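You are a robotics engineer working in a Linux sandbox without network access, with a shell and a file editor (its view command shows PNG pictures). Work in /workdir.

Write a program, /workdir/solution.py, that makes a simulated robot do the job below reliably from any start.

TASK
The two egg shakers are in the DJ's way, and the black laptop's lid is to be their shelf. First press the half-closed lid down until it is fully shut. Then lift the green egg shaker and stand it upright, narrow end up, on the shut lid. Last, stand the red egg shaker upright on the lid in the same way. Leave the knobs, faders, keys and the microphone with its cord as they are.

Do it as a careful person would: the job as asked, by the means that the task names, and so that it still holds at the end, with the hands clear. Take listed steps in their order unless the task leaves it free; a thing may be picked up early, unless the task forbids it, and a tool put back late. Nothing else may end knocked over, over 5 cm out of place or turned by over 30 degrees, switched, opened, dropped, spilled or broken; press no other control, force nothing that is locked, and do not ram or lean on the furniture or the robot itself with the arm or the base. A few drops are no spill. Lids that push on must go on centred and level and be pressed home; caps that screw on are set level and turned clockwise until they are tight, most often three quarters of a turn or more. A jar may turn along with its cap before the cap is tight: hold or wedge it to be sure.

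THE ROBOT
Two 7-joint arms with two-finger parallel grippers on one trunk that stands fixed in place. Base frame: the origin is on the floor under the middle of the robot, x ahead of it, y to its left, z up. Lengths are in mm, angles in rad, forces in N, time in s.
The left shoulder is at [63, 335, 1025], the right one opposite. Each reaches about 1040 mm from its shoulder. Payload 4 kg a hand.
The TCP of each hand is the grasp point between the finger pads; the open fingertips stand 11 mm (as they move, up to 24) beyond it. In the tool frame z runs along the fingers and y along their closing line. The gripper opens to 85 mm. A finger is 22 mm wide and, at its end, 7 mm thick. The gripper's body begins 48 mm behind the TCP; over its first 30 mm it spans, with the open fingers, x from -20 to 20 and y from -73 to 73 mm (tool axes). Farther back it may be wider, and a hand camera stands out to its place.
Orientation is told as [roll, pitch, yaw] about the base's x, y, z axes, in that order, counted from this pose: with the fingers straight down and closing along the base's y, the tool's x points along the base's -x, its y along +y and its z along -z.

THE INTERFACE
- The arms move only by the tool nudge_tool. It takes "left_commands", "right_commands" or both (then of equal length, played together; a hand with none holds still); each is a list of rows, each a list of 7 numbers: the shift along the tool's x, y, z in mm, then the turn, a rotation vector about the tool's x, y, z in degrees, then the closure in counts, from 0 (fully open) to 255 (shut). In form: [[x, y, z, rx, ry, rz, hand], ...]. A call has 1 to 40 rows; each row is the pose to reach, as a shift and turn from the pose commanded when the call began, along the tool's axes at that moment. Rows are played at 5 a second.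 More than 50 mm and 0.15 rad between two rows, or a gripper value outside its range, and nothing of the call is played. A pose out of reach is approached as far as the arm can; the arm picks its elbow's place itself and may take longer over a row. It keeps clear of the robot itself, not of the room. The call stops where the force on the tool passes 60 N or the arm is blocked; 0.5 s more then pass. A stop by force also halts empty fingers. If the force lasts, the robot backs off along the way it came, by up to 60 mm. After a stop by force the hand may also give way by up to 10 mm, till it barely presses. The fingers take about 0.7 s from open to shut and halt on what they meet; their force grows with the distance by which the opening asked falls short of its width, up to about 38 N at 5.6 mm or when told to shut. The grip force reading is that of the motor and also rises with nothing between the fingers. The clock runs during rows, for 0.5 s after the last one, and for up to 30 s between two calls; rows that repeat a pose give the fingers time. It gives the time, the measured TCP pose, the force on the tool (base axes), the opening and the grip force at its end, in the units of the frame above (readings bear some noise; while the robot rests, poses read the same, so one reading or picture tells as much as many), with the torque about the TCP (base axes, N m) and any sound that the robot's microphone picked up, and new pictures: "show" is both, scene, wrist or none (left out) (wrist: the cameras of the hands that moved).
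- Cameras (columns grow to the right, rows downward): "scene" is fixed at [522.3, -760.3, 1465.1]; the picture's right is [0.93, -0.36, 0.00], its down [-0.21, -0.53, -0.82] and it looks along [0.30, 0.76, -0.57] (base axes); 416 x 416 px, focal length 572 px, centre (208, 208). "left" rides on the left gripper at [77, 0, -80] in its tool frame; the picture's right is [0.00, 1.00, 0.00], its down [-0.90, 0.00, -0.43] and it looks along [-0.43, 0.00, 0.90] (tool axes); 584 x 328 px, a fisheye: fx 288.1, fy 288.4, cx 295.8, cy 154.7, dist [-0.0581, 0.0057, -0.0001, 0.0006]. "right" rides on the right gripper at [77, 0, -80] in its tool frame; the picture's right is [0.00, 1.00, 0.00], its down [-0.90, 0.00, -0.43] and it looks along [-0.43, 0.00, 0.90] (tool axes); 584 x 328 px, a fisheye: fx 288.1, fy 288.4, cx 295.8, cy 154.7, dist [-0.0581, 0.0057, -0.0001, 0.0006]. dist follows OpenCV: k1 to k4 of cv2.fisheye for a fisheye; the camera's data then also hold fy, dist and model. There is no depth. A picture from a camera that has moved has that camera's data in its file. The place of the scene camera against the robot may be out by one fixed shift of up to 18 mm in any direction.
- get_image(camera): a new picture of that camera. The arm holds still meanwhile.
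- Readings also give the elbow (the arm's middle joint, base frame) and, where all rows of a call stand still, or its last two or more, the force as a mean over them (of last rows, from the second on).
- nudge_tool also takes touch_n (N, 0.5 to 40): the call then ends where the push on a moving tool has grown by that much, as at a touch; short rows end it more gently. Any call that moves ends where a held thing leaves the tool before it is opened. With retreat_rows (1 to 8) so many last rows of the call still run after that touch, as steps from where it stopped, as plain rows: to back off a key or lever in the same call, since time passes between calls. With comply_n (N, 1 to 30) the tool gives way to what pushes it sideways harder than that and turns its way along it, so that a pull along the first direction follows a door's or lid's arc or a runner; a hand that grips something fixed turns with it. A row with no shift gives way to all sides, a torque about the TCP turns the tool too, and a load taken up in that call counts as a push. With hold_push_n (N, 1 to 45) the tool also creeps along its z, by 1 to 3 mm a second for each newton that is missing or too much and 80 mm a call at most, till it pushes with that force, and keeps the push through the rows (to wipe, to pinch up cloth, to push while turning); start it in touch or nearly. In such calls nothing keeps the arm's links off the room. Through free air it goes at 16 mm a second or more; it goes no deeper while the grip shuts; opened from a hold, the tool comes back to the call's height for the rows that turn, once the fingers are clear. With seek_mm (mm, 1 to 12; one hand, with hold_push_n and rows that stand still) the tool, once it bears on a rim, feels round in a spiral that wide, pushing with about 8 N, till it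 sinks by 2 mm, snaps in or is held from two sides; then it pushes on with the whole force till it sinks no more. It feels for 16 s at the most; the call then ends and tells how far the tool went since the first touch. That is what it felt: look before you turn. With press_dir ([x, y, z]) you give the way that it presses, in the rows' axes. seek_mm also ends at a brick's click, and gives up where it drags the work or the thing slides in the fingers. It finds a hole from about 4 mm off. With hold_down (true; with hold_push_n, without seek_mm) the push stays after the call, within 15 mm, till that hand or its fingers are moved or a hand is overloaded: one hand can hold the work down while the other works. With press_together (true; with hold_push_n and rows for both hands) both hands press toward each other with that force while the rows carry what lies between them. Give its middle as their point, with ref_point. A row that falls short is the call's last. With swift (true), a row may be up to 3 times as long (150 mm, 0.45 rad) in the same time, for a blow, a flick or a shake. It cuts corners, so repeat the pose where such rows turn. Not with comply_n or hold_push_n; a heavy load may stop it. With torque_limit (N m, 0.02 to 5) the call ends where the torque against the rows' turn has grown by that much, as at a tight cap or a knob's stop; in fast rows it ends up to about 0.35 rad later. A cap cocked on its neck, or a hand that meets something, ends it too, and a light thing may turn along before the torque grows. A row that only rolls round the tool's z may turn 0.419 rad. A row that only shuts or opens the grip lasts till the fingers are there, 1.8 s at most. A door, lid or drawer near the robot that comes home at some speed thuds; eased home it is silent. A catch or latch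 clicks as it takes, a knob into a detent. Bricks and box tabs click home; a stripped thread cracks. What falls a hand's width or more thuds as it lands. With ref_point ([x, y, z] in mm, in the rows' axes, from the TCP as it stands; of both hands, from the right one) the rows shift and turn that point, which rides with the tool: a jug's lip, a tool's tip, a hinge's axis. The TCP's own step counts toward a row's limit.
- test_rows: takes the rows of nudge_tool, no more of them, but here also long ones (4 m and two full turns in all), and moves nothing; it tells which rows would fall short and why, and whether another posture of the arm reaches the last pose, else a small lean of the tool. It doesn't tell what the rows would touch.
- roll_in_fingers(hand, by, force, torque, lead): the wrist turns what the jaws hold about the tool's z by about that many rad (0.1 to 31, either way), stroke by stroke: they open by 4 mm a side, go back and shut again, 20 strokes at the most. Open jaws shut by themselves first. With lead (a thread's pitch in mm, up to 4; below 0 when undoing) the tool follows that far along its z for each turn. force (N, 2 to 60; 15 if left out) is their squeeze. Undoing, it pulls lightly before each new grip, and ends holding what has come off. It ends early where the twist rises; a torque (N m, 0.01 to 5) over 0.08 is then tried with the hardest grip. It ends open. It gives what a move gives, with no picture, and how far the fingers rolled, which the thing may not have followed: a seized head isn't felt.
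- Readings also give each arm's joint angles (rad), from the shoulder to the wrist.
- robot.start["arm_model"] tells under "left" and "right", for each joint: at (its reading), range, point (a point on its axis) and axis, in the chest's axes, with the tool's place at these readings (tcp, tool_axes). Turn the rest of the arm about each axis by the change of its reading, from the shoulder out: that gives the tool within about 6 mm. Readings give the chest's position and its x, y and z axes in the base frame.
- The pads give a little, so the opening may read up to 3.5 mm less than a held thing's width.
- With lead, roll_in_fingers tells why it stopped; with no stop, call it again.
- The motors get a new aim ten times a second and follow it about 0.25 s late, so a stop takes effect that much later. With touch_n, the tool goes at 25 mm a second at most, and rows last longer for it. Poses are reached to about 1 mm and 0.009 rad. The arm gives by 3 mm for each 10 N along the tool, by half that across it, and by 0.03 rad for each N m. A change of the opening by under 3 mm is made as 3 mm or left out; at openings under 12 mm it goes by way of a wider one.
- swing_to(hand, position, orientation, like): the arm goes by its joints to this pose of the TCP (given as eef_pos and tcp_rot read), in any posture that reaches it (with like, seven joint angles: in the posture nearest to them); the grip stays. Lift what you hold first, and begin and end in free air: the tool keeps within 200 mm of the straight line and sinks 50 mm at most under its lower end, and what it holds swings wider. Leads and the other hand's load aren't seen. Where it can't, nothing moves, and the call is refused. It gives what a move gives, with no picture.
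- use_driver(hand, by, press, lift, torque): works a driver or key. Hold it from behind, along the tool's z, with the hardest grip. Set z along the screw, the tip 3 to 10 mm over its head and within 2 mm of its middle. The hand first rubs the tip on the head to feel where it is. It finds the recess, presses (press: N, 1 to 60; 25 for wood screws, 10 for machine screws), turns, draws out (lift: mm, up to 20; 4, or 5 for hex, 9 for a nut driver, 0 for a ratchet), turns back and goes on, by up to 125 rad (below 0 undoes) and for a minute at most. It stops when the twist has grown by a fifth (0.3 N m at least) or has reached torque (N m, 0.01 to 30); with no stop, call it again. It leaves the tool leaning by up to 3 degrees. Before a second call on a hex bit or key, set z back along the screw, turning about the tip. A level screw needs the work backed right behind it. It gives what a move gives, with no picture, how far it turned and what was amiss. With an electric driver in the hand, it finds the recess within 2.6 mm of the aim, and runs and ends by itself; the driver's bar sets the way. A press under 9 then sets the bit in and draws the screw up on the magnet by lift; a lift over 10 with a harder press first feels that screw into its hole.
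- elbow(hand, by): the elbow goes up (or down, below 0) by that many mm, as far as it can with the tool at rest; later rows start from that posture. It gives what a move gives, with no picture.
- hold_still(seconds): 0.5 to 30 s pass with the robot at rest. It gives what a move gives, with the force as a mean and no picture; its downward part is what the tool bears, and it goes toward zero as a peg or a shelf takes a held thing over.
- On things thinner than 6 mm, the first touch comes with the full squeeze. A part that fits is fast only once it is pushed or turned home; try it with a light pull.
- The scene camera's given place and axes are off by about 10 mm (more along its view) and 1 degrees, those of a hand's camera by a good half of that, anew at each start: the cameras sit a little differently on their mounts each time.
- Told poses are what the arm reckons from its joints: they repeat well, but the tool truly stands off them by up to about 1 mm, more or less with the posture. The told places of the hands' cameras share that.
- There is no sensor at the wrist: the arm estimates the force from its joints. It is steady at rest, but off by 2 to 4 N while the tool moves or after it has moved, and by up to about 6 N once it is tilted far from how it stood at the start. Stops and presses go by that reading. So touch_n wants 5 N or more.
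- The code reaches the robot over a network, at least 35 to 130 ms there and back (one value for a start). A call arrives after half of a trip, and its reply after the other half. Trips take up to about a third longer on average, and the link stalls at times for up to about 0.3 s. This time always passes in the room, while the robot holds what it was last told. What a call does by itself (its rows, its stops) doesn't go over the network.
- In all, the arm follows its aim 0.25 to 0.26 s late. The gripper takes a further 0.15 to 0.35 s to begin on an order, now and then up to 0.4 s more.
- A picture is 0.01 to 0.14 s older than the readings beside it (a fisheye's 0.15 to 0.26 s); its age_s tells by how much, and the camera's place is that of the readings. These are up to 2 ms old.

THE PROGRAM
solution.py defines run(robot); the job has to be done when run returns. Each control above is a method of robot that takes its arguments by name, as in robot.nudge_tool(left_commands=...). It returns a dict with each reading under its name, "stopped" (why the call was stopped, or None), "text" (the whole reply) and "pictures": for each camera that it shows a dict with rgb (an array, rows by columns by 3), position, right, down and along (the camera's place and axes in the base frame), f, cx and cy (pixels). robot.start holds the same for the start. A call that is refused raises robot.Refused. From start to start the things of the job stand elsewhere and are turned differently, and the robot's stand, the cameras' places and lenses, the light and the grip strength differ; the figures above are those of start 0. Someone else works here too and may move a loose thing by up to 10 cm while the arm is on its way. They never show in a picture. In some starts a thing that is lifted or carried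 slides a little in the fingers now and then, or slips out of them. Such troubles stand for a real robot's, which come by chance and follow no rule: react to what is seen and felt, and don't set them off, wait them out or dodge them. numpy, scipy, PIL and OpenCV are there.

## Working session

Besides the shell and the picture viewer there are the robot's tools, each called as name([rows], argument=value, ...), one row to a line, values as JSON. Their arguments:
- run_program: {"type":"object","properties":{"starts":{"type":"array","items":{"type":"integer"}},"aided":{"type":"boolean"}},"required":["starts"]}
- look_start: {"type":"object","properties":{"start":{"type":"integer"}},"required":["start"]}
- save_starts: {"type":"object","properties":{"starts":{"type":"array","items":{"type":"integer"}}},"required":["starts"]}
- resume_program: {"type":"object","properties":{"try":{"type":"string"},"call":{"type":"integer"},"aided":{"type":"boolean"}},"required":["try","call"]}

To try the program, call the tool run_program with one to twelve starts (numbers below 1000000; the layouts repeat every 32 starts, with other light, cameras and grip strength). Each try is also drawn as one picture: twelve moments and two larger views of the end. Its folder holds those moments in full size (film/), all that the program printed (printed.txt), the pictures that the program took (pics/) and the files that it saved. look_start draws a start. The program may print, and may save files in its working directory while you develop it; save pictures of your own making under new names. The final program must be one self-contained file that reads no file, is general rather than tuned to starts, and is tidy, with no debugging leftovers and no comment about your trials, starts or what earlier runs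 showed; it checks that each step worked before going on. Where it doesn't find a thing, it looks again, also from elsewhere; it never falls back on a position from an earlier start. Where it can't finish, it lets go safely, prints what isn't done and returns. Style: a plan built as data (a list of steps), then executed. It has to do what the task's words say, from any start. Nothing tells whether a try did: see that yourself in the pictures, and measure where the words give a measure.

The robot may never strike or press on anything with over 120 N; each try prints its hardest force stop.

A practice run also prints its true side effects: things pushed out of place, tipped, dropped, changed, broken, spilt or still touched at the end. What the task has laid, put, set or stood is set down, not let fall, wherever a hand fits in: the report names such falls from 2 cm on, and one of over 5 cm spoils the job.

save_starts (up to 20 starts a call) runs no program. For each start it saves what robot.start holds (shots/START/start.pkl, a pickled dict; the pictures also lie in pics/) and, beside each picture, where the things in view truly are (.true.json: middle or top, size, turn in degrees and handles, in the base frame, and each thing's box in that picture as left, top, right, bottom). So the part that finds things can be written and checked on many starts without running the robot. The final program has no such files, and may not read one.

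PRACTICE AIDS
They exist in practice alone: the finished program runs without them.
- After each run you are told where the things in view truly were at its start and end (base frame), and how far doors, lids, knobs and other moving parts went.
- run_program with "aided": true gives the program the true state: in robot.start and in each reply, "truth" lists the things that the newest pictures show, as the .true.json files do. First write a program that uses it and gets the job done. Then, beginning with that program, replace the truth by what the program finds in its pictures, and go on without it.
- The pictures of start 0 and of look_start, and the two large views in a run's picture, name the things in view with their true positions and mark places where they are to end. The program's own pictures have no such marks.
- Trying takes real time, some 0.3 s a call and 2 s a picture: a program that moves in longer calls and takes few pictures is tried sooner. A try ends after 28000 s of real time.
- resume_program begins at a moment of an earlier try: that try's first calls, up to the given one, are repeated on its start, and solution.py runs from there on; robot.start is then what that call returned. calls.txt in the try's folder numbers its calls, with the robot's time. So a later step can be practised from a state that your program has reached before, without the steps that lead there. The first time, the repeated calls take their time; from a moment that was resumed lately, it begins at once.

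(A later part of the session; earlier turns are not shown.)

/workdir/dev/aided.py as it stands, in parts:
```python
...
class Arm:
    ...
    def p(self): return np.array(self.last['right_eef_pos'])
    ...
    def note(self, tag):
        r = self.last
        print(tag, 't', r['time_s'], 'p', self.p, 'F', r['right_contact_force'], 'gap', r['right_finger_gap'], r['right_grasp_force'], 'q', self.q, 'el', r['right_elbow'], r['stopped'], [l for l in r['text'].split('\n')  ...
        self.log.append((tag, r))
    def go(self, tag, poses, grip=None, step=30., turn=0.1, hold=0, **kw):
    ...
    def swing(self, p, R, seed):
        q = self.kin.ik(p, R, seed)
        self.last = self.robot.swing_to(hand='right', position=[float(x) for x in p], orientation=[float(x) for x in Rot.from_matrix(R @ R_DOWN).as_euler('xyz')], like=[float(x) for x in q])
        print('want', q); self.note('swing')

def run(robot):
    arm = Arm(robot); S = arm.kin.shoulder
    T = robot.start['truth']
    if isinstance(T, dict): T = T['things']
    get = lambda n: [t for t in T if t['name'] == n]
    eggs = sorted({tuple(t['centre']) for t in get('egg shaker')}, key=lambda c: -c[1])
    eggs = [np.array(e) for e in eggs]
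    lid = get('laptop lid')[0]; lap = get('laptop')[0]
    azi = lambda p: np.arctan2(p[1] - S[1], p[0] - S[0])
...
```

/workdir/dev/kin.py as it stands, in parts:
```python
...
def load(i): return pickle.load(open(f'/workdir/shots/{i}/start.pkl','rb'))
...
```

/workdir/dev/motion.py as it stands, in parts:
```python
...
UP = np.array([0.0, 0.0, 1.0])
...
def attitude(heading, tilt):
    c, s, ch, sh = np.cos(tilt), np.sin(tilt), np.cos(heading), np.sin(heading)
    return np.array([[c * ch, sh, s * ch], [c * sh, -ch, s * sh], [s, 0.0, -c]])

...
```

run_program(starts=[0], aided=true)

```text
start 0: the program ran to its end; ended at 75 s after 35 calls; force stops 0; side effects: none; picture: runs/003_start0/film.png
truly, at the start (base frame, mm): laptop lid middle [913.0, -52.0, 885.0], turned to 30.0 degrees (shut 0.0, open 116.0); egg shaker middle [626.0, -139.0, 879.0], turned 31.0 degrees; laptop middle [902.0, -62.0, 810.0], turned -45.0 degrees; egg shaker middle [832.0, -322.0, 879.0], turned 119.0 degrees; mixer channel one pan knob middle [586.0, 278.0, 886.0], turned to 135.0 degrees (shut 0.0, open 270.0); mixer channel one echo knob middle [602.0, 294.0, 889.0], turned to 0.0 degrees (shut 0.0, open 270.0); mixer channel one monitor knob middle [618.0, 310.0, 892.0], turned to 0.0 degrees (shut 0.0, open 270.0); mixer channel one fader middle [558.0, 250.0, 880.0], slid to 57.0 (shut 0.0, open 60.0); mixer channel one bass knob middle [634.0, 326.0, 895.0], turned to 135.0 degrees (shut 0.0, open 270.0); mixer channel two pan knob middle [607.0, 258.0, 886.0], turned to 135.0 degrees (shut 0.0, open 270.0); mixer channel two echo knob middle [623.0, 274.0, 889.0], turned to 0.0 degrees (shut 0.0, open 270.0); mixer channel one mid knob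 middle [650.0, 342.0, 898.0], turned to 135.0 degrees (shut 0.0, open 270.0); mixer channel two monitor knob middle [639.0, 290.0, 892.0], turned to 0.0 degrees (shut 0.0, open 270.0); mixer channel two fader middle [576.0, 228.0, 879.0], slid to 54.0 (shut 0.0, open 60.0); mixer channel two bass knob middle [655.0, 306.0, 895.0], turned to 135.0 degrees (shut 0.0, open 270.0); mixer channel one treble knob middle [666.0, 358.0, 901.0], turned to 135.0 degrees (shut 0.0, open 270.0)
truly, at the end (base frame, mm): laptop lid middle [901.0, -63.0, 826.0], turned to -0.0 degrees (shut 0.0, open 116.0); egg shaker middle [653.0, -130.0, 879.0], turned 19.0 degrees; laptop middle [902.0, -62.0, 810.0], turned -45.0 degrees; egg shaker middle [882.0, -118.0, 857.0], turned 133.0 degrees; controller browse knob middle [767.0, -199.0, 845.0], turned to 0.0 degrees (shut 0.0, open 270.0); controller right gain knob middle [795.0, -225.0, 846.0], turned to 135.0 degrees (shut 0.0, open 270.0); controller left gain knob middle [741.0, -171.0, 846.0], turned to 135.0 degrees (shut 0.0, open 270.0); controller right treble knob middle [778.0, -242.0, 846.0], turned to 135.0 degrees (shut 0.0, open 270.0); controller left treble knob middle [724.0, -189.0, 846.0], turned to 135.0 degrees (shut 0.0, open 270.0); controller master knob middle [746.0, -221.0, 846.0], turned to 135.0 degrees (shut 0.0, open 270.0); mixer channel one pan knob middle [586.0, 278.0, 886.0], turned to 135.0 degrees (shut 0.0, open 270.0); controller right bass knob middle [760.0, -260.0, 846.0], turned to 135.0 degrees (shut 0.0, open 270.0); mixer channel one echo knob middle [602.0, 294.0, 889.0], turned to 0.0 degrees (shut 0.0, open 270.0); controller left bass knob middle [706.0, -207.0, 846.0], turned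 to 135.0 degrees (shut 0.0, open 270.0); controller cord middle [749.0, -153.0, 803.0]; mixer channel one monitor knob middle [618.0, 310.0, 892.0], turned to 0.0 degrees (shut 0.0, open 270.0)
truly, parts that move: laptop lid turns from 0 (shut) to 116 (open) degrees: 30 at the start, -0 to 30 on the way, -0 at the end; mixer channel one pan knob turns from 0 (shut) to 270 (open) degrees: 135 at the start, 135 to 135 on the way, 135 at the end; mixer channel one echo knob turns from 0 (shut) to 270 (open) degrees: 0 at the start, 0 to 0 on the way, 0 at the end; mixer channel one monitor knob turns from 0 (shut) to 270 (open) degrees: 0 at the start, 0 to 0 on the way, 0 at the end; mixer channel one fader slides from 0 (shut) to 60 (open) mm: 57 at the start, 57 to 57 on the way, 57 at the end; mixer channel one bass knob turns from 0 (shut) to 270 (open) degrees: 135 at the start, 135 to 135 on the way, 135 at the end; mixer channel two pan knob turns from 0 (shut) to 270 (open) degrees: 135 at the start, 135 to 135 on the way, 135 at the end; mixer channel two echo knob turns from 0 (shut) to 270 (open) degrees: 0 at the start, 0 to 0 on the way, 0 at the end
.7 p [ 779.9  -53.6 1009.3] F [1.5, 0.3, 0.6] gap 64.8 0.0 q [ 0.28  1.   -0.41  0.46  0.38  1.35 -0.1 ] el [401.0, -235.9, 1252.0] None ["right joints allow a turn about the tool's z of: [2.967, -3.142]"]
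tilt 29.999999999999996
pre t 57.6 p [ 786.6 -322.9  987.6] F [2.1, 1.4, 1.5] gap 84.7 0.0 q [-0.16  0.73 -0.36  1.16  0.37  0.78 -0.23] el [335.0, -380.9, 1340.0] None ["right joints allow a turn about the tool's z of: [3.491, -3.665]"]
pre2 t 59.2 p [ 810.3 -322.5  917.8] F [2.3, 0.2, 1.3] gap 84.7 0.1 q [-0.14  0.85 -0.32  1.16  0.39  0.66 -0.25] el [370.1, -380.9, 1305.1] None ["right joints allow a turn about the tool's z of: [3.665, -3.665]"]
at t 61.1 p [ 831.6 -321.1  879.2] F [2.0, -0.7, -0.1] gap 84.7 0.0 q [-0.13  0.94 -0.32  1.09  0.43  0.65 -0.27] el [396.0, -379.0, 1274.0] None ["right joints allow a turn about the tool's z of: [3.491, -3.665]"]
close t 62.8 p [ 831.5 -321.1  879.6] F [2.1, -0.3, 1.2] gap 40.1 24.4 q [-0.13  0.94 -0.33  1.09  0.43  0.64 -0.27] el [395.1, -381.1, 1274.0] None ["right joints allow a turn about the tool's z of: [3.665, -3.665]"]
lift t 64.3 p [ 832.1 -322.4  928.1] F [1.3, -0.1, 1.2] gap 40.1 24.3 q [-0.14  0.89 -0.35  1.03  0.4   0.74 -0.23] el [382.0, -381.1, 1290.0] None ["right joints allow a turn about the tool's z of: [3.491, -3.665]"]
carry t 68.3 p [ 880.9 -118.7  866.3] F [2.4, 0.9, -0.2] gap 40.1 24.4 q [ 0.16  1.18 -0.35  0.61  0.4   0.87 -0.14] el [443.0, -273.0, 1188.8] None ["right joints allow a turn about the tool's z of: [3.142, -3.316]"]
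down t 71.0 p [ 881.  -118.4  857.8] F [0.7, -1.5, 1.6] gap 40.1 24.1 q [ 0.16  1.19 -0.34  0.61  0.4   0.85 -0.15] el [445.0, -272.0, 1185.2] stopped in row 10 (right hand): the force on the tool changed by as much as was asked; the commanded pose now lies on the row's line, as far along as the tool got ["right joints allow a turn about the tool's z of: [3.142, -3.316]", "stopped in row 10 (right hand): the force on the tool changed by as much as was asked; the commanded pose now lies on the row's line, as far along as the tool got"]
open t 72.2 p [ 880.9 -118.4  857.6] F [0.5, -1.4, 0.5] gap 65.5 0.1 q [ 0.16  1.19 -0.34  0.61  0.4   0.85 -0.15] el [445.0, -272.0, 1185.2] None ["right joints allow a turn about the tool's z of: [3.142, -3.316]"]
back t 75.0 p [ 841.5 -128.3 1006.7] F [1.9, 0.5, -0.3] gap 65.5 0.0 q [ 0.15  0.96 -0.36  0.63  0.35  1.06 -0.13] el [399.9, -283.9, 1269.1] None ["right joints allow a turn about the tool's z of: [3.142, -3.316]"]
```

```bash
cd /workdir/runs/003_start0; ls . pics film; cut -c1-190 printed.txt | sed 's/\["right joints.*//' | head -32; head -5 calls.txt | cut -c1-300
```

```text
.:
calls.txt
film
film.png
log.pkl
pics
printed.txt
solution.py

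film:
00_0s.png
01_10s.png
02_14s.png
03_19s.png
04_31s.png
05_34s.png
06_43s.png
07_50s.png
08_61s.png
09_64s.png
10_75s.png
11_75s.png

pics:
000_left.json
000_left.png
000_right.json
000_right.png
000_scene.json
000_scene.png
004_right.json
004_right.png
004_scene.json
004_scene.png
005_right.json
005_right.png
005_scene.json
005_scene.png
006_right.json
006_right.png
018_right.json
018_right.png
018_scene.json
018_scene.png
020_right.json
020_right.png
020_scene.json
020_scene.png
021_right.json
021_right.png
022_right.json
022_right.png
023_right.json
023_right.png
025_right.json
025_right.png
026_right.json
026_right.png
026_scene.json
026_scene.png
027_right.json
027_right.png
028_right.json
028_right.png
030_right.json
030_right.png
031_right.json
031_right.png
031_scene.json
031_scene.png
032_right.json
032_right.png
033_right.json
033_right.png
034_right.json
034_right.png
036_right.json
036_right.png
037_right.json
037_right.png
037_scene.json
037_scene.png
038_right.json
038_right.png
039_right.json
039_right.png
041_right.json
041_right.png
042_right.json
042_right.png
042_scene.json
042_scene.png
stage t 1.2 p [ 479.4 -387.  1099.6] F [1.2, -1.0, 0.8] gap 85.1 0.1 q [ 2.17 -0.78  1.4   1.4   0.78  1.81  2.54] el [230.9, -564.0, 1330.0] None 
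want [-0.51  0.39 -0.6   1.4   0.25  1.02 -0.09]
swing t 9.6 p [ 622.3 -378.8 1084.8] F [1.4, 0.7, 1.4] gap 85.1 0.0 q [-0.49  0.38 -0.56  1.4   0.23  1.02 -0.07] el [192.9, -407.8, 1415.9] None []
look1 t 11.6 p [ 689.2 -260.8 1080.6] F [1.4, 0.4, 1.1] gap 85.1 0.0 q [-0.37  0.46 -0.63  1.43  0.26  0.74  0.03] el [228.1, -402.1, 1404.1] None 
look2 t 13.8 p [ 798.  -134.2 1060. ] F [0.7, -0.3, -0.2] gap 85.1 0.0 q [-0.    0.68 -0.47  1.17  0.46  0.62 -0.23] el [323.0, -335.9, 1353.0] None 
tilt 32.0
abovelid t 15.8 p [841.8 -86.2 989.9] F [1.5, 0.2, -0.2] gap 0.0 30.4 q [ 0.18  0.98 -0.43  0.69  0.45  0.97 -0.19] el [401.8, -274.0, 1262.9] None 
touch t 17.3 p [840.7 -86.6 959.8] F [2.5, 0.2, 0.3] gap 0.0 30.4 q [ 0.18  0.99 -0.41  0.75  0.46  0.9  -0.21] el [405.1, -275.1, 1258.8] None 
arc 0.45 t 18.9 p [836.6 -90.3 937.7] F [1.6, 1.3, 0.5] gap 0.0 30.6 q [ 0.16  0.98 -0.4   0.83  0.46  0.83 -0.24] el [405.1, -279.0, 1260.0] None 
arc 0.35 t 20.5 p [831.5 -95.5 920.7] F [1.3, 0.6, 0.8] gap 0.0 30.8 q [ 0.15  0.98 -0.39  0.9   0.46  0.77 -0.24] el [404.9, -285.0, 1261.0] None 
arc 0.25 t 22.2 p [827.7 -99.4 902.6] F [1.7, 1.7, 1.9] gap 0.0 30.2 q [ 0.14  0.98 -0.38  0.95  0.47  0.71 -0.26] el [406.0, -285.1, 1260.1] None 
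arc 0.15 t 23.8 p [ 824.7 -102.2  883.3] F [0.7, 0.8, 0.7] gap 0.0 30.8 q [ 0.14  0.99 -0.36  1.    0.48  0.66 -0.28] el [407.9, -286.0, 1257.1] None 
arc 0.08 t 25.3 p [ 823.6 -103.6  871. ] F [2.2, -0.2, 0.6] gap 0.0 30.3 q [ 0.14  1.   -0.35  1.02  0.48  0.63 -0.29] el [410.1, -286.1, 1253.9] None 
arc 0.03 t 26.7 p [ 823.2 -103.6  861.2] F [3.0, 0.9, -1.2] gap 0.0 30.4 q [ 0.15  1.   -0.33  1.04  0.49  0.6  -0.31] el [411.0, -283.0, 1252.0] None 
arc 0.00 t 27.9 p [ 823.4 -103.9  855.7] F [1.0, 0.6, 1.1] gap 0.0 27.8 q [ 0.14  1.02 -0.34  1.03  0.48  0.6  -0.29] el [414.0, -285.1, 1247.9] None 
arc -0.02 t 29.2 p [ 823.5 -103.7  855.6] F [-0.1, 0.3, 6.7] gap 0.0 28.1 q [ 0.15  1.01 -0.33  1.05  0.49  0.58 -0.3 ] el [413.1, -283.2, 1250.1] None 
press t 30.8 p [ 824.4 -103.5  855.7] F [-5.8, -1.6, 16.4] gap 0.0 28.1 q [ 0.14  1.01 -0.34  1.04  0.49  0.57 -0.3 ] el [413.0, -284.2, 1249.0] None 
up t 31.9 p [ 824.  -103.4  899.5] F [2.3, 1.6, 0.8] gap 0.0 30.3 q [ 0.13  0.98 -0.4   0.96  0.49  0.72 -0.28] el [406.0, -289.8, 1260.1] None 
look3 t 34.1 p [ 798.4 -134.6 1061.2] F [2.3, 0.3, 0.9] gap 85.1 0.0 q [ 0.01  0.68 -0.46  1.17  0.45  0.61 -0.22] el [322.1, -335.1, 1354.0] None 
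tilt 21.0
pre t 36.8 p [ 595.3 -149.6  992.9] F [1.5, 0.9, 1.2] gap 85.1 0.0 q [-0.03  0.46 -0.52  1.58  0.36  0.81 -0.29] el [244.1, -340.9, 1403.0] None 
pre2 t 38.4 p [ 610.8 -145.   920.7] F [0.7, 1.4, 0.2] gap 85.1 0.0 q [ 0.03  0.58 -0.45  1.63  0.43  0.66 -0.34] el [288.0, -328.8, 1378.9] None 
at t 40.3 p [ 625.7 -138.2  879. ] F [0.6, -0.6, 0.3] gap 85.1 0.0 q [ 0.07  0.66 -0.39  1.63  0.46  0.56 -0.38] el [315.8, -316.9, 1358.9] None 
close t 42.0 p [ 625.7 -138.2  879. ] F [1.7, -0.6, 0.4] gap 34.8 0.0 q [ 0.09  0.66 -0.38  1.63  0.47  0.56 -0.4 ] el [314.9, -313.0, 1360.0] None 
lift t 43.5 p [ 626.2 -139.1  929.8] F [1.5, 0.4, 0.5] gap 34.8 0.0 q [ 0.03  0.6  -0.47  1.57  0.45  0.7  -0.35] el [295.0, -327.9, 1374.1] None 
carry t 47.5 p [806.8 -44.4 865. ] F [1.5, -1.0, -0.6] gap 34.8 0.1 q [ 0.26  1.16 -0.41  0.6   0.43  1.07 -0.14] el [432.9, -237.9, 1197.0] None 
down t 50.5 p [806.3 -44.7 854.9] F [0.8, -1.0, 1.4] gap 34.8 0.2 q [ 0.26  1.16 -0.41  0.64  0.43  1.03 -0.15] el [432.9, -237.9, 1197.0] stopped in row 12 (right hand): the force on the to
open t 51.7 p [806.2 -44.6 854.8] F [0.9, -0.6, 0.7] gap 64.8 0.0 q [ 0.26  1.16 -0.41  0.64  0.43  1.03 -0.15] el [432.9, -237.9, 1197.0] None 
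back t 54.7 p [ 779.9  -53.6 1009.3] F [1.5, 0.3, 0.6] gap 64.8 0.0 q [ 0.28  1.   -0.41  0.46  0.38  1.35 -0.1 ] el [401.0, -235.9, 1252.0] None 
tilt 29.999999999999996
pre t 57.6 p [ 786.6 -322.9  987.6] F [2.1, 1.4, 1.5] gap 84.7 0.0 q [-0.16  0.73 -0.36  1.16  0.37  0.78 -0.23] el [335.0, -380.9, 1340.0] None 
pre2 t 59.2 p [ 810.3 -322.5  917.8] F [2.3, 0.2, 1.3] gap 84.7 0.1 q [-0.14  0.85 -0.32  1.16  0.39  0.66 -0.25] el [370.1, -380.9, 1305.1] None 
1 1.2 s nudge_tool
2 9.6 s swing_to
3 11.6 s nudge_tool
4 13.8 s nudge_tool
5 15.8 s nudge_tool
```

View /workdir/runs/003_start0/film.png

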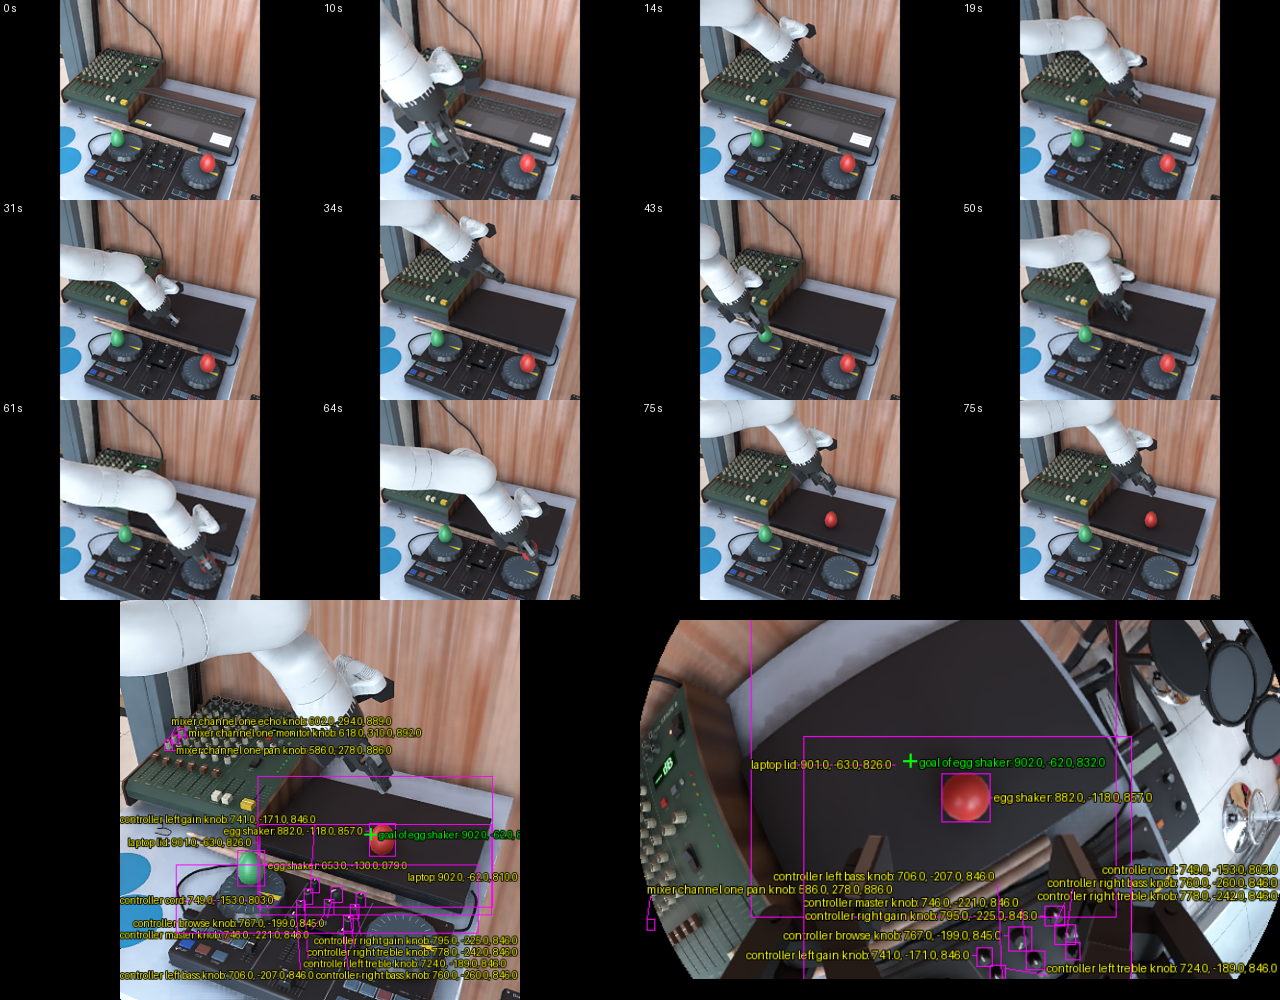

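```bash
cd /workdir; python3 - <<'E'
import pickle, numpy as np, cv2
L=pickle.load(open('runs/003_start0/log.pkl','rb'))
for tag,r in L:
    if r.get('truth'):
        print(tag,r['time_s'],[(t['centre'],t['tilt']) for t in r['truth'] if t['name']=='egg shaker'],[t['now'] for t in r['truth'] if t['name']=='laptop lid'])
print(L[14][1]['text']); print(L[14][1].keys())
ims=[cv2.imread(f'runs/003_start0/pics/{n:03d}_right.png') for n in (4,5,18,20,21,22,23,25,32,33,34,36,38,41,42)]
cv2.imwrite('dev/v.png',np.vstack([np.hstack(ims[r*3:r*3+3]) for r in range(5)]))
E
```

```text
stage 1.2 [([626.0, -139.0, 879.0], 0), ([832.0, -322.0, 879.0], 0)] [30.0]
swing 9.6 [([626.0, -139.0, 879.0], 0), ([832.0, -322.0, 879.0], 0)] [30.0]
look1 11.6 [([626.0, -139.0, 879.0], 0), ([832.0, -322.0, 879.0], 0)] [30.0]
look2 13.8 [([626.0, -139.0, 879.0], 0), ([832.0, -322.0, 879.0], 0)] [30.0]
abovelid 15.8 [([626.0, -139.0, 879.0], 0), ([832.0, -322.0, 879.0], 0)] [30.0]
touch 17.3 [([626.0, -139.0, 879.0], 0), ([832.0, -322.0, 879.0], 0)] [30.0]
arc 0.45 18.9 [([626.0, -139.0, 879.0], 0), ([832.0, -322.0, 879.0], 0)] [24.2]
arc 0.35 20.5 [([626.0, -139.0, 879.0], 0), ([832.0, -322.0, 879.0], 0)] [18.9]
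arc 0.25 22.2 [([626.0, -139.0, 879.0], 0), ([832.0, -322.0, 879.0], 0)] [13.5]
arc 0.15 23.8 [([626.0, -139.0, 879.0], 0), ([832.0, -322.0, 879.0], 0)] [7.7]
arc 0.08 25.3 [([626.0, -139.0, 879.0], 0), ([832.0, -322.0, 879.0], 0)] [4.2]
arc 0.03 26.7 [([626.0, -139.0, 879.0], 0), ([832.0, -322.0, 879.0], 0)] [1.3]
arc 0.00 27.9 [([626.0, -139.0, 879.0], 0), ([832.0, -322.0, 879.0], 0)] [-0.0]
arc -0.02 29.2 [([626.0, -139.0, 879.0], 0), ([832.0, -322.0, 879.0], 0)] [-0.0]
press 30.8 [([626.0, -139.0, 879.0], 0), ([832.0, -322.0, 879.0], 0)] [-0.0]
up 31.9 [([626.0, -139.0, 879.0], 0), ([832.0, -322.0, 879.0], 0)] [-0.0]
look3 34.1 [([626.0, -139.0, 879.0], 0), ([832.0, -322.0, 879.0], 0)] [-0.0]
pre 36.8 [([626.0, -139.0, 879.0], 0), ([832.0, -322.0, 879.0], 0)] [-0.0]
pre2 38.4 [([652.0, -155.0, 879.0], 0), ([832.0, -322.0, 879.0], 0)] [-0.0]
at 40.3 [([652.0, -154.0, 879.0], 0), ([832.0, -322.0, 879.0], 0)] [-0.0]
close 42.0 [([653.0, -130.0, 879.0], 0), ([832.0, -322.0, 879.0], 0)] [-0.0]
lift 43.5 [([653.0, -130.0, 879.0], 0), ([832.0, -322.0, 879.0], 0)] [-0.0]
carry 47.5 [([653.0, -130.0, 879.0], 0), ([832.0, -322.0, 879.0], 0)] [-0.0]
down 50.5 [([653.0, -130.0, 879.0], 0), ([832.0, -322.0, 879.0], 0)] [-0.0]
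open 51.7 [([653.0, -130.0, 879.0], 0), ([832.0, -322.0, 879.0], 0)] [-0.0]
back 54.7 [([653.0, -130.0, 879.0], 0), ([832.0, -322.0, 879.0], 0)] [-0.0]
pre 57.6 [([653.0, -130.0, 879.0], 0), ([832.0, -322.0, 879.0], 0)] [-0.0]
pre2 59.2 [([653.0, -130.0, 879.0], 0), ([832.0, -322.0, 879.0], 0)] [-0.0]
at 61.1 [([653.0, -130.0, 879.0], 0), ([832.0, -322.0, 879.0], 0)] [-0.0]
close 62.8 [([653.0, -130.0, 879.0], 0), ([832.0, -321.0, 879.0], 0)] [-0.0]
lift 64.3 [([653.0, -130.0, 879.0], 0), ([833.0, -322.0, 928.0], 0)] [-0.0]
carry 68.3 [([653.0, -130.0, 879.0], 0), ([882.0, -118.0, 866.0], 0)] [-0.0]
down 71.0 [([653.0, -130.0, 879.0], 0), ([882.0, -118.0, 857.0], 0)] [-0.0]
open 72.2 [([653.0, -130.0, 879.0], 0), ([882.0, -118.0, 857.0], 0)] [-0.0]
back 75.0 [([653.0, -130.0, 879.0], 0), ([882.0, -118.0, 857.0], 0)] [-0.0]
time_s: 30.8
left_eef_pos: [498.4, 334.7, 1083.8]
left_tcp_rot: [-0.002, -0.002, 0.002]
left_contact_force: [-0.4, 1.0, -0.1]
left_moment: [-0.05, -0.16, 0.05]
left_finger_gap: 85.1
left_grasp_force: 0.0
left_joint angles: [0.545, 0.361, 0.831, 1.395, -0.265, 1.499, -2.871]
left_elbow: [195.1, 257.0, 1417.0]
right_eef_pos: [824.4, -103.5, 855.7]
right_tcp_rot: [0.0, 0.569, -2.855]
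right_contact_force: [-5.8, -1.6, 16.4]
right_moment: [-0.37, 0.55, 0.04]
right_finger_gap: 0.0
right_grasp_force: 28.1
right_joint angles: [0.145, 1.014, -0.335, 1.045, 0.49, 0.572, -0.298]
right_elbow: [413.0, -284.2, 1249.0]
right joints allow a turn about the tool's z of: [3.665, -3.665]
chest position: [-0.5, 0.1, 1024.8]
chest axes: [[1.0, 0.0, 0.0006], [0.0, 1.0, 0.0], [-0.0006, 0.0, 1.0]]
dict_keys(['stopped', 'text', 'time_s', 'left_eef_pos', 'left_tcp_rot', 'left_contact_force', 'left_moment', 'left_finger_gap', 'left_grasp_force', 'left_joint angles', 'left_elbow', 'right_eef_pos', 'right_tcp_rot', 'right_contact_force', 'right_moment', 'right_finger_gap', 'right_grasp_force', 'right_joint angles', 'right_elbow', "right joints allow a turn about the tool's z of", 'chest position', 'chest axes', 'truth', 'pictures'])
```

View /workdir/dev/v.png

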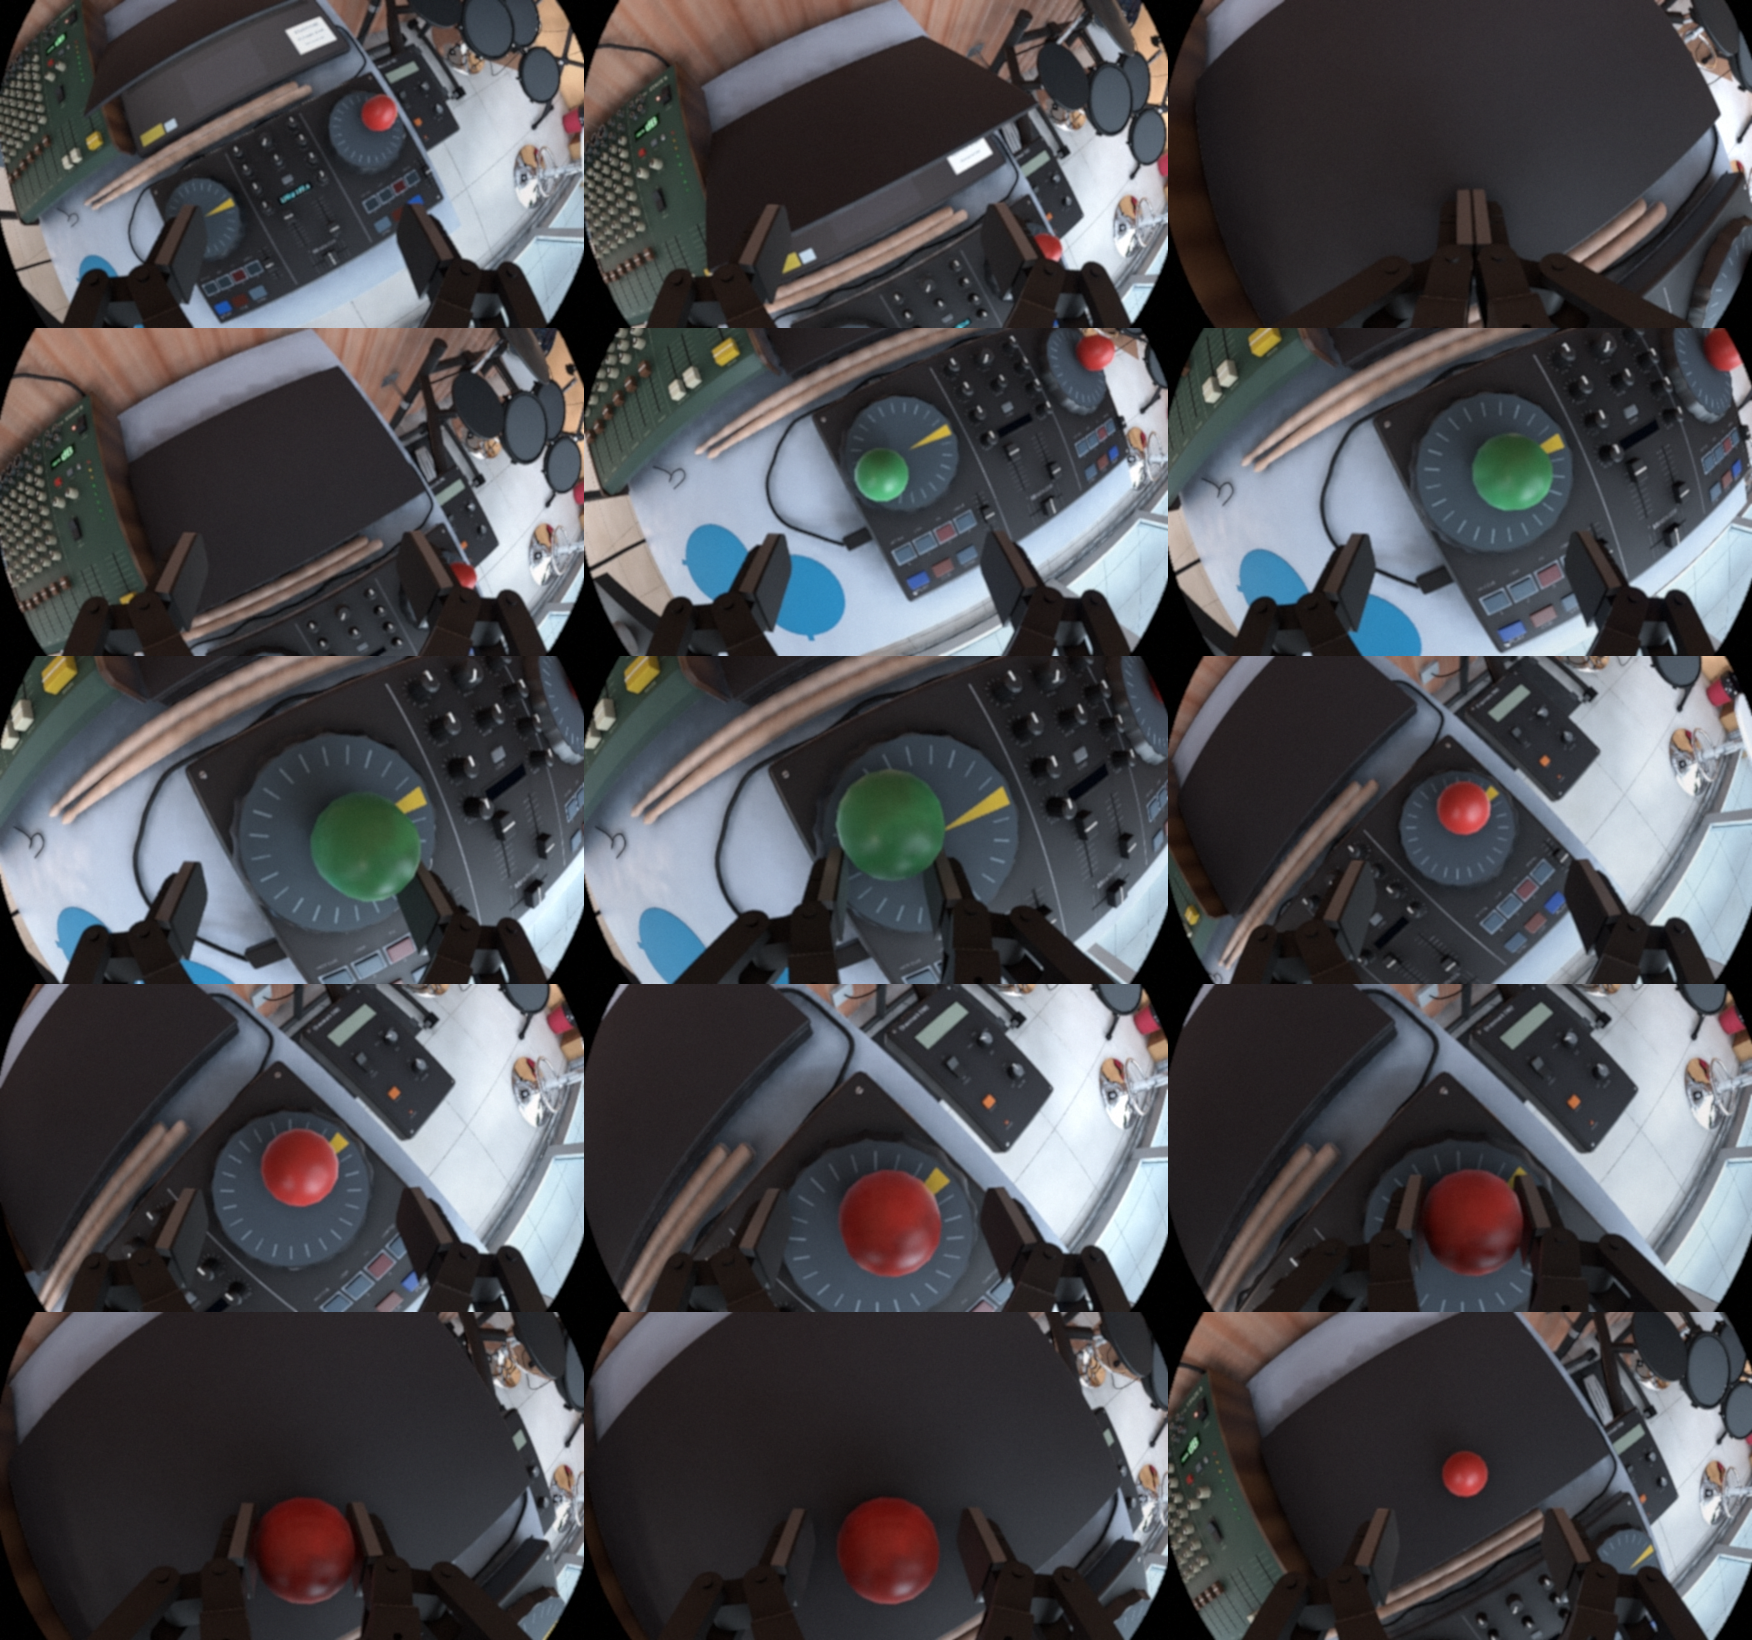

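```bash
cd /workdir; python3 - <<'E'
s=open('dev/aided.py').read()
head=s[:s.index('def run(robot):')].replace("        print(tag, 't'","        if r['stopped'] and tag not in ('down','press'): print(tag, 't'").replace("print('want', q); ","")
open('dev/aided_head.py','w').write(head)
E
cat > dev/aided2.py <<'E'
def run(robot):
    arm = Arm(robot); S = arm.kin.shoulder
    try: body(robot, arm, S)
    finally: pickle.dump(arm.log, open('log.pkl', 'wb'))
def body(robot, arm, S):
    T = robot.start['truth']
    get = lambda n: [t for t in T if t['name'] == n]
    eggs = sorted({tuple(t['centre']) for t in get('egg shaker')}, key=lambda c: -c[1])
    eggs = [np.array(e) for e in eggs]
    def now(e):
        c = [np.array(t['centre']) for t in arm.last['truth'] if t['name'] == 'egg shaker']
        c = [x for x in c if np.linalg.norm(x - e) < 120]
        return min(c, key=lambda x: np.linalg.norm(x - e)) if c else e
    lid = get('laptop lid')[0]; lap = get('laptop')[0]
    azi = lambda p: np.arctan2(p[1] - S[1], p[0] - S[0])
    pol = lambda az, r, z: np.array([S[0] + r * np.cos(az), S[1] + r * np.sin(az), z])
    roll = lambda R, a: R @ Rot.from_rotvec([0, 0, a]).as_matrix()
    az = azi(eggs[1])
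    arm.go('stage', [(pol(az - .15, 420, 1100), arm.R)])
    arm.swing(pol(az - .1, 560, 1085), attitude(az, .4), [az - .5, .5, -.6, 1.4, .3, 1.0, 0])
    mid = (eggs[0] + eggs[1]) / 2; am = azi(mid)
    for i, (t, r, d) in enumerate([(.75, 0, 220), (.3, 1.1, 180), (.3, -1.1, 180), (.05, 0, 170)]):
        R = attitude(am, t)
        arm.go('cal%d' % i, [(mid - d * R[:, 2], roll(R, r))], show='wrist', hold=1, turn=.14, step=40)
    c = np.array(lap['centre']); yaw = np.radians(lap['yaw'])
    u = np.array([np.cos(yaw), np.sin(yaw), 0]); v = np.cross(UP, u)
    a2 = azi(c); dist = np.hypot(*(c - S)[:2])
    arm.go('look1', [(pol(a2 - .1, dist - 230, 1100), attitude(a2 + .2, .8))], show='both', hold=1)
    arm.go('look2', [(pol(a2 - .05, dist - 120, 1090), attitude(a2 + .2, .7))], show='wrist', hold=1)
    def tilt_for(p, lo):
        for t in np.radians(np.arange(lo, 66, 1.)):
            if np.linalg.norm(p - 310 * attitude(azi(p), t)[:, 2] - S) < 705: break
        return t
    piv = np.array(lid['pivot']) - 20 * u
    tip = lambda a, r=190: piv + r * (-v * np.cos(a) + UP * np.sin(a)) + 5 * UP
    t = max(tilt_for(tip(a) - 0, 15) for a in (0, .55, .7)); R = attitude(azi(tip(0)), t)
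    off = -24 * R[:, 2] + 8 * UP
    arm.go('abovelid', [(tip(.52) + off + 40 * UP, R)], grip=255, show='wrist')
    arm.go('arc', [(tip(a) + off, R) for a in np.arange(.55, .05, -.05)], step=12)
    arm.go('press', [(arm.p - 35 * UP, R)], step=2, touch_n=10)
    arm.go('up', [(arm.p + 60 * UP, R)])
    arm.go('look3', [(pol(a2 - .05, dist - 150, 1090), attitude(a2 + .2, .7))], grip=0, show='both', hold=1)
    for k, uu in enumerate((-80, 25)):
        e = now(eggs[k])
        goal = c + uu * u - 55 * v; goal[2] = 829 + 28
        t = tilt_for(goal + 40 * UP, 20)
        R = attitude(azi(e), t); off = -5 * UP - 11 * R[:, 2] + 2 * R[:, 0]
        arm.go('pre', [(e + off - 90 * R[:, 2] + 30 * UP, R)], show='wrist', hold=1, grip=0)
        e = now(e)
        arm.go('pre2', [(e + off - 45 * R[:, 2] + 10 * UP, R)], show='wrist', hold=1)
        e = now(e)
        arm.go('pre3', [(e + off - 45 * R[:, 2] + 10 * UP, R)])
        e = now(e); g = e + off
        arm.go('at', [(g, R)], step=12, show='wrist', hold=1)
        arm.go('close', [(arm.p, R)], grip=255, show='wrist', hold=2)
        arm.go('lift', [(g + 30 * UP, R)], step=15, show='wrist')
        R2 = attitude(azi(goal), t); goal = goal + -5 * UP - 11 * R2[:, 2] + 2 * R2[:, 0]
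        a, b = arm.p, np.r_[goal[:2], g[2] + 30]
        for f in (.25, .5, .75, 1):
            arm.go('carry', [(a + (b - a) * f, attitude(azi(a + (b - a) * f), t))], step=20)
        arm.go('lower', [(goal + 10 * UP, R2)], step=20, show='wrist', hold=1)
        arm.go('down', [(goal - 10 * UP, R2)], step=1.5, touch_n=5)
        arm.go('open', [(arm.p, R2)], grip=60, show='wrist', hold=2)
        arm.go('back', [(arm.p - 60 * R2[:, 2] + 30 * UP, R2), (arm.p - 110 * R2[:, 2] + 60 * UP, R2)], step=15, show='wrist')
E
cat dev/motion.py dev/aided_head.py dev/aided2.py > solution.py
```

```text
(no output)
```

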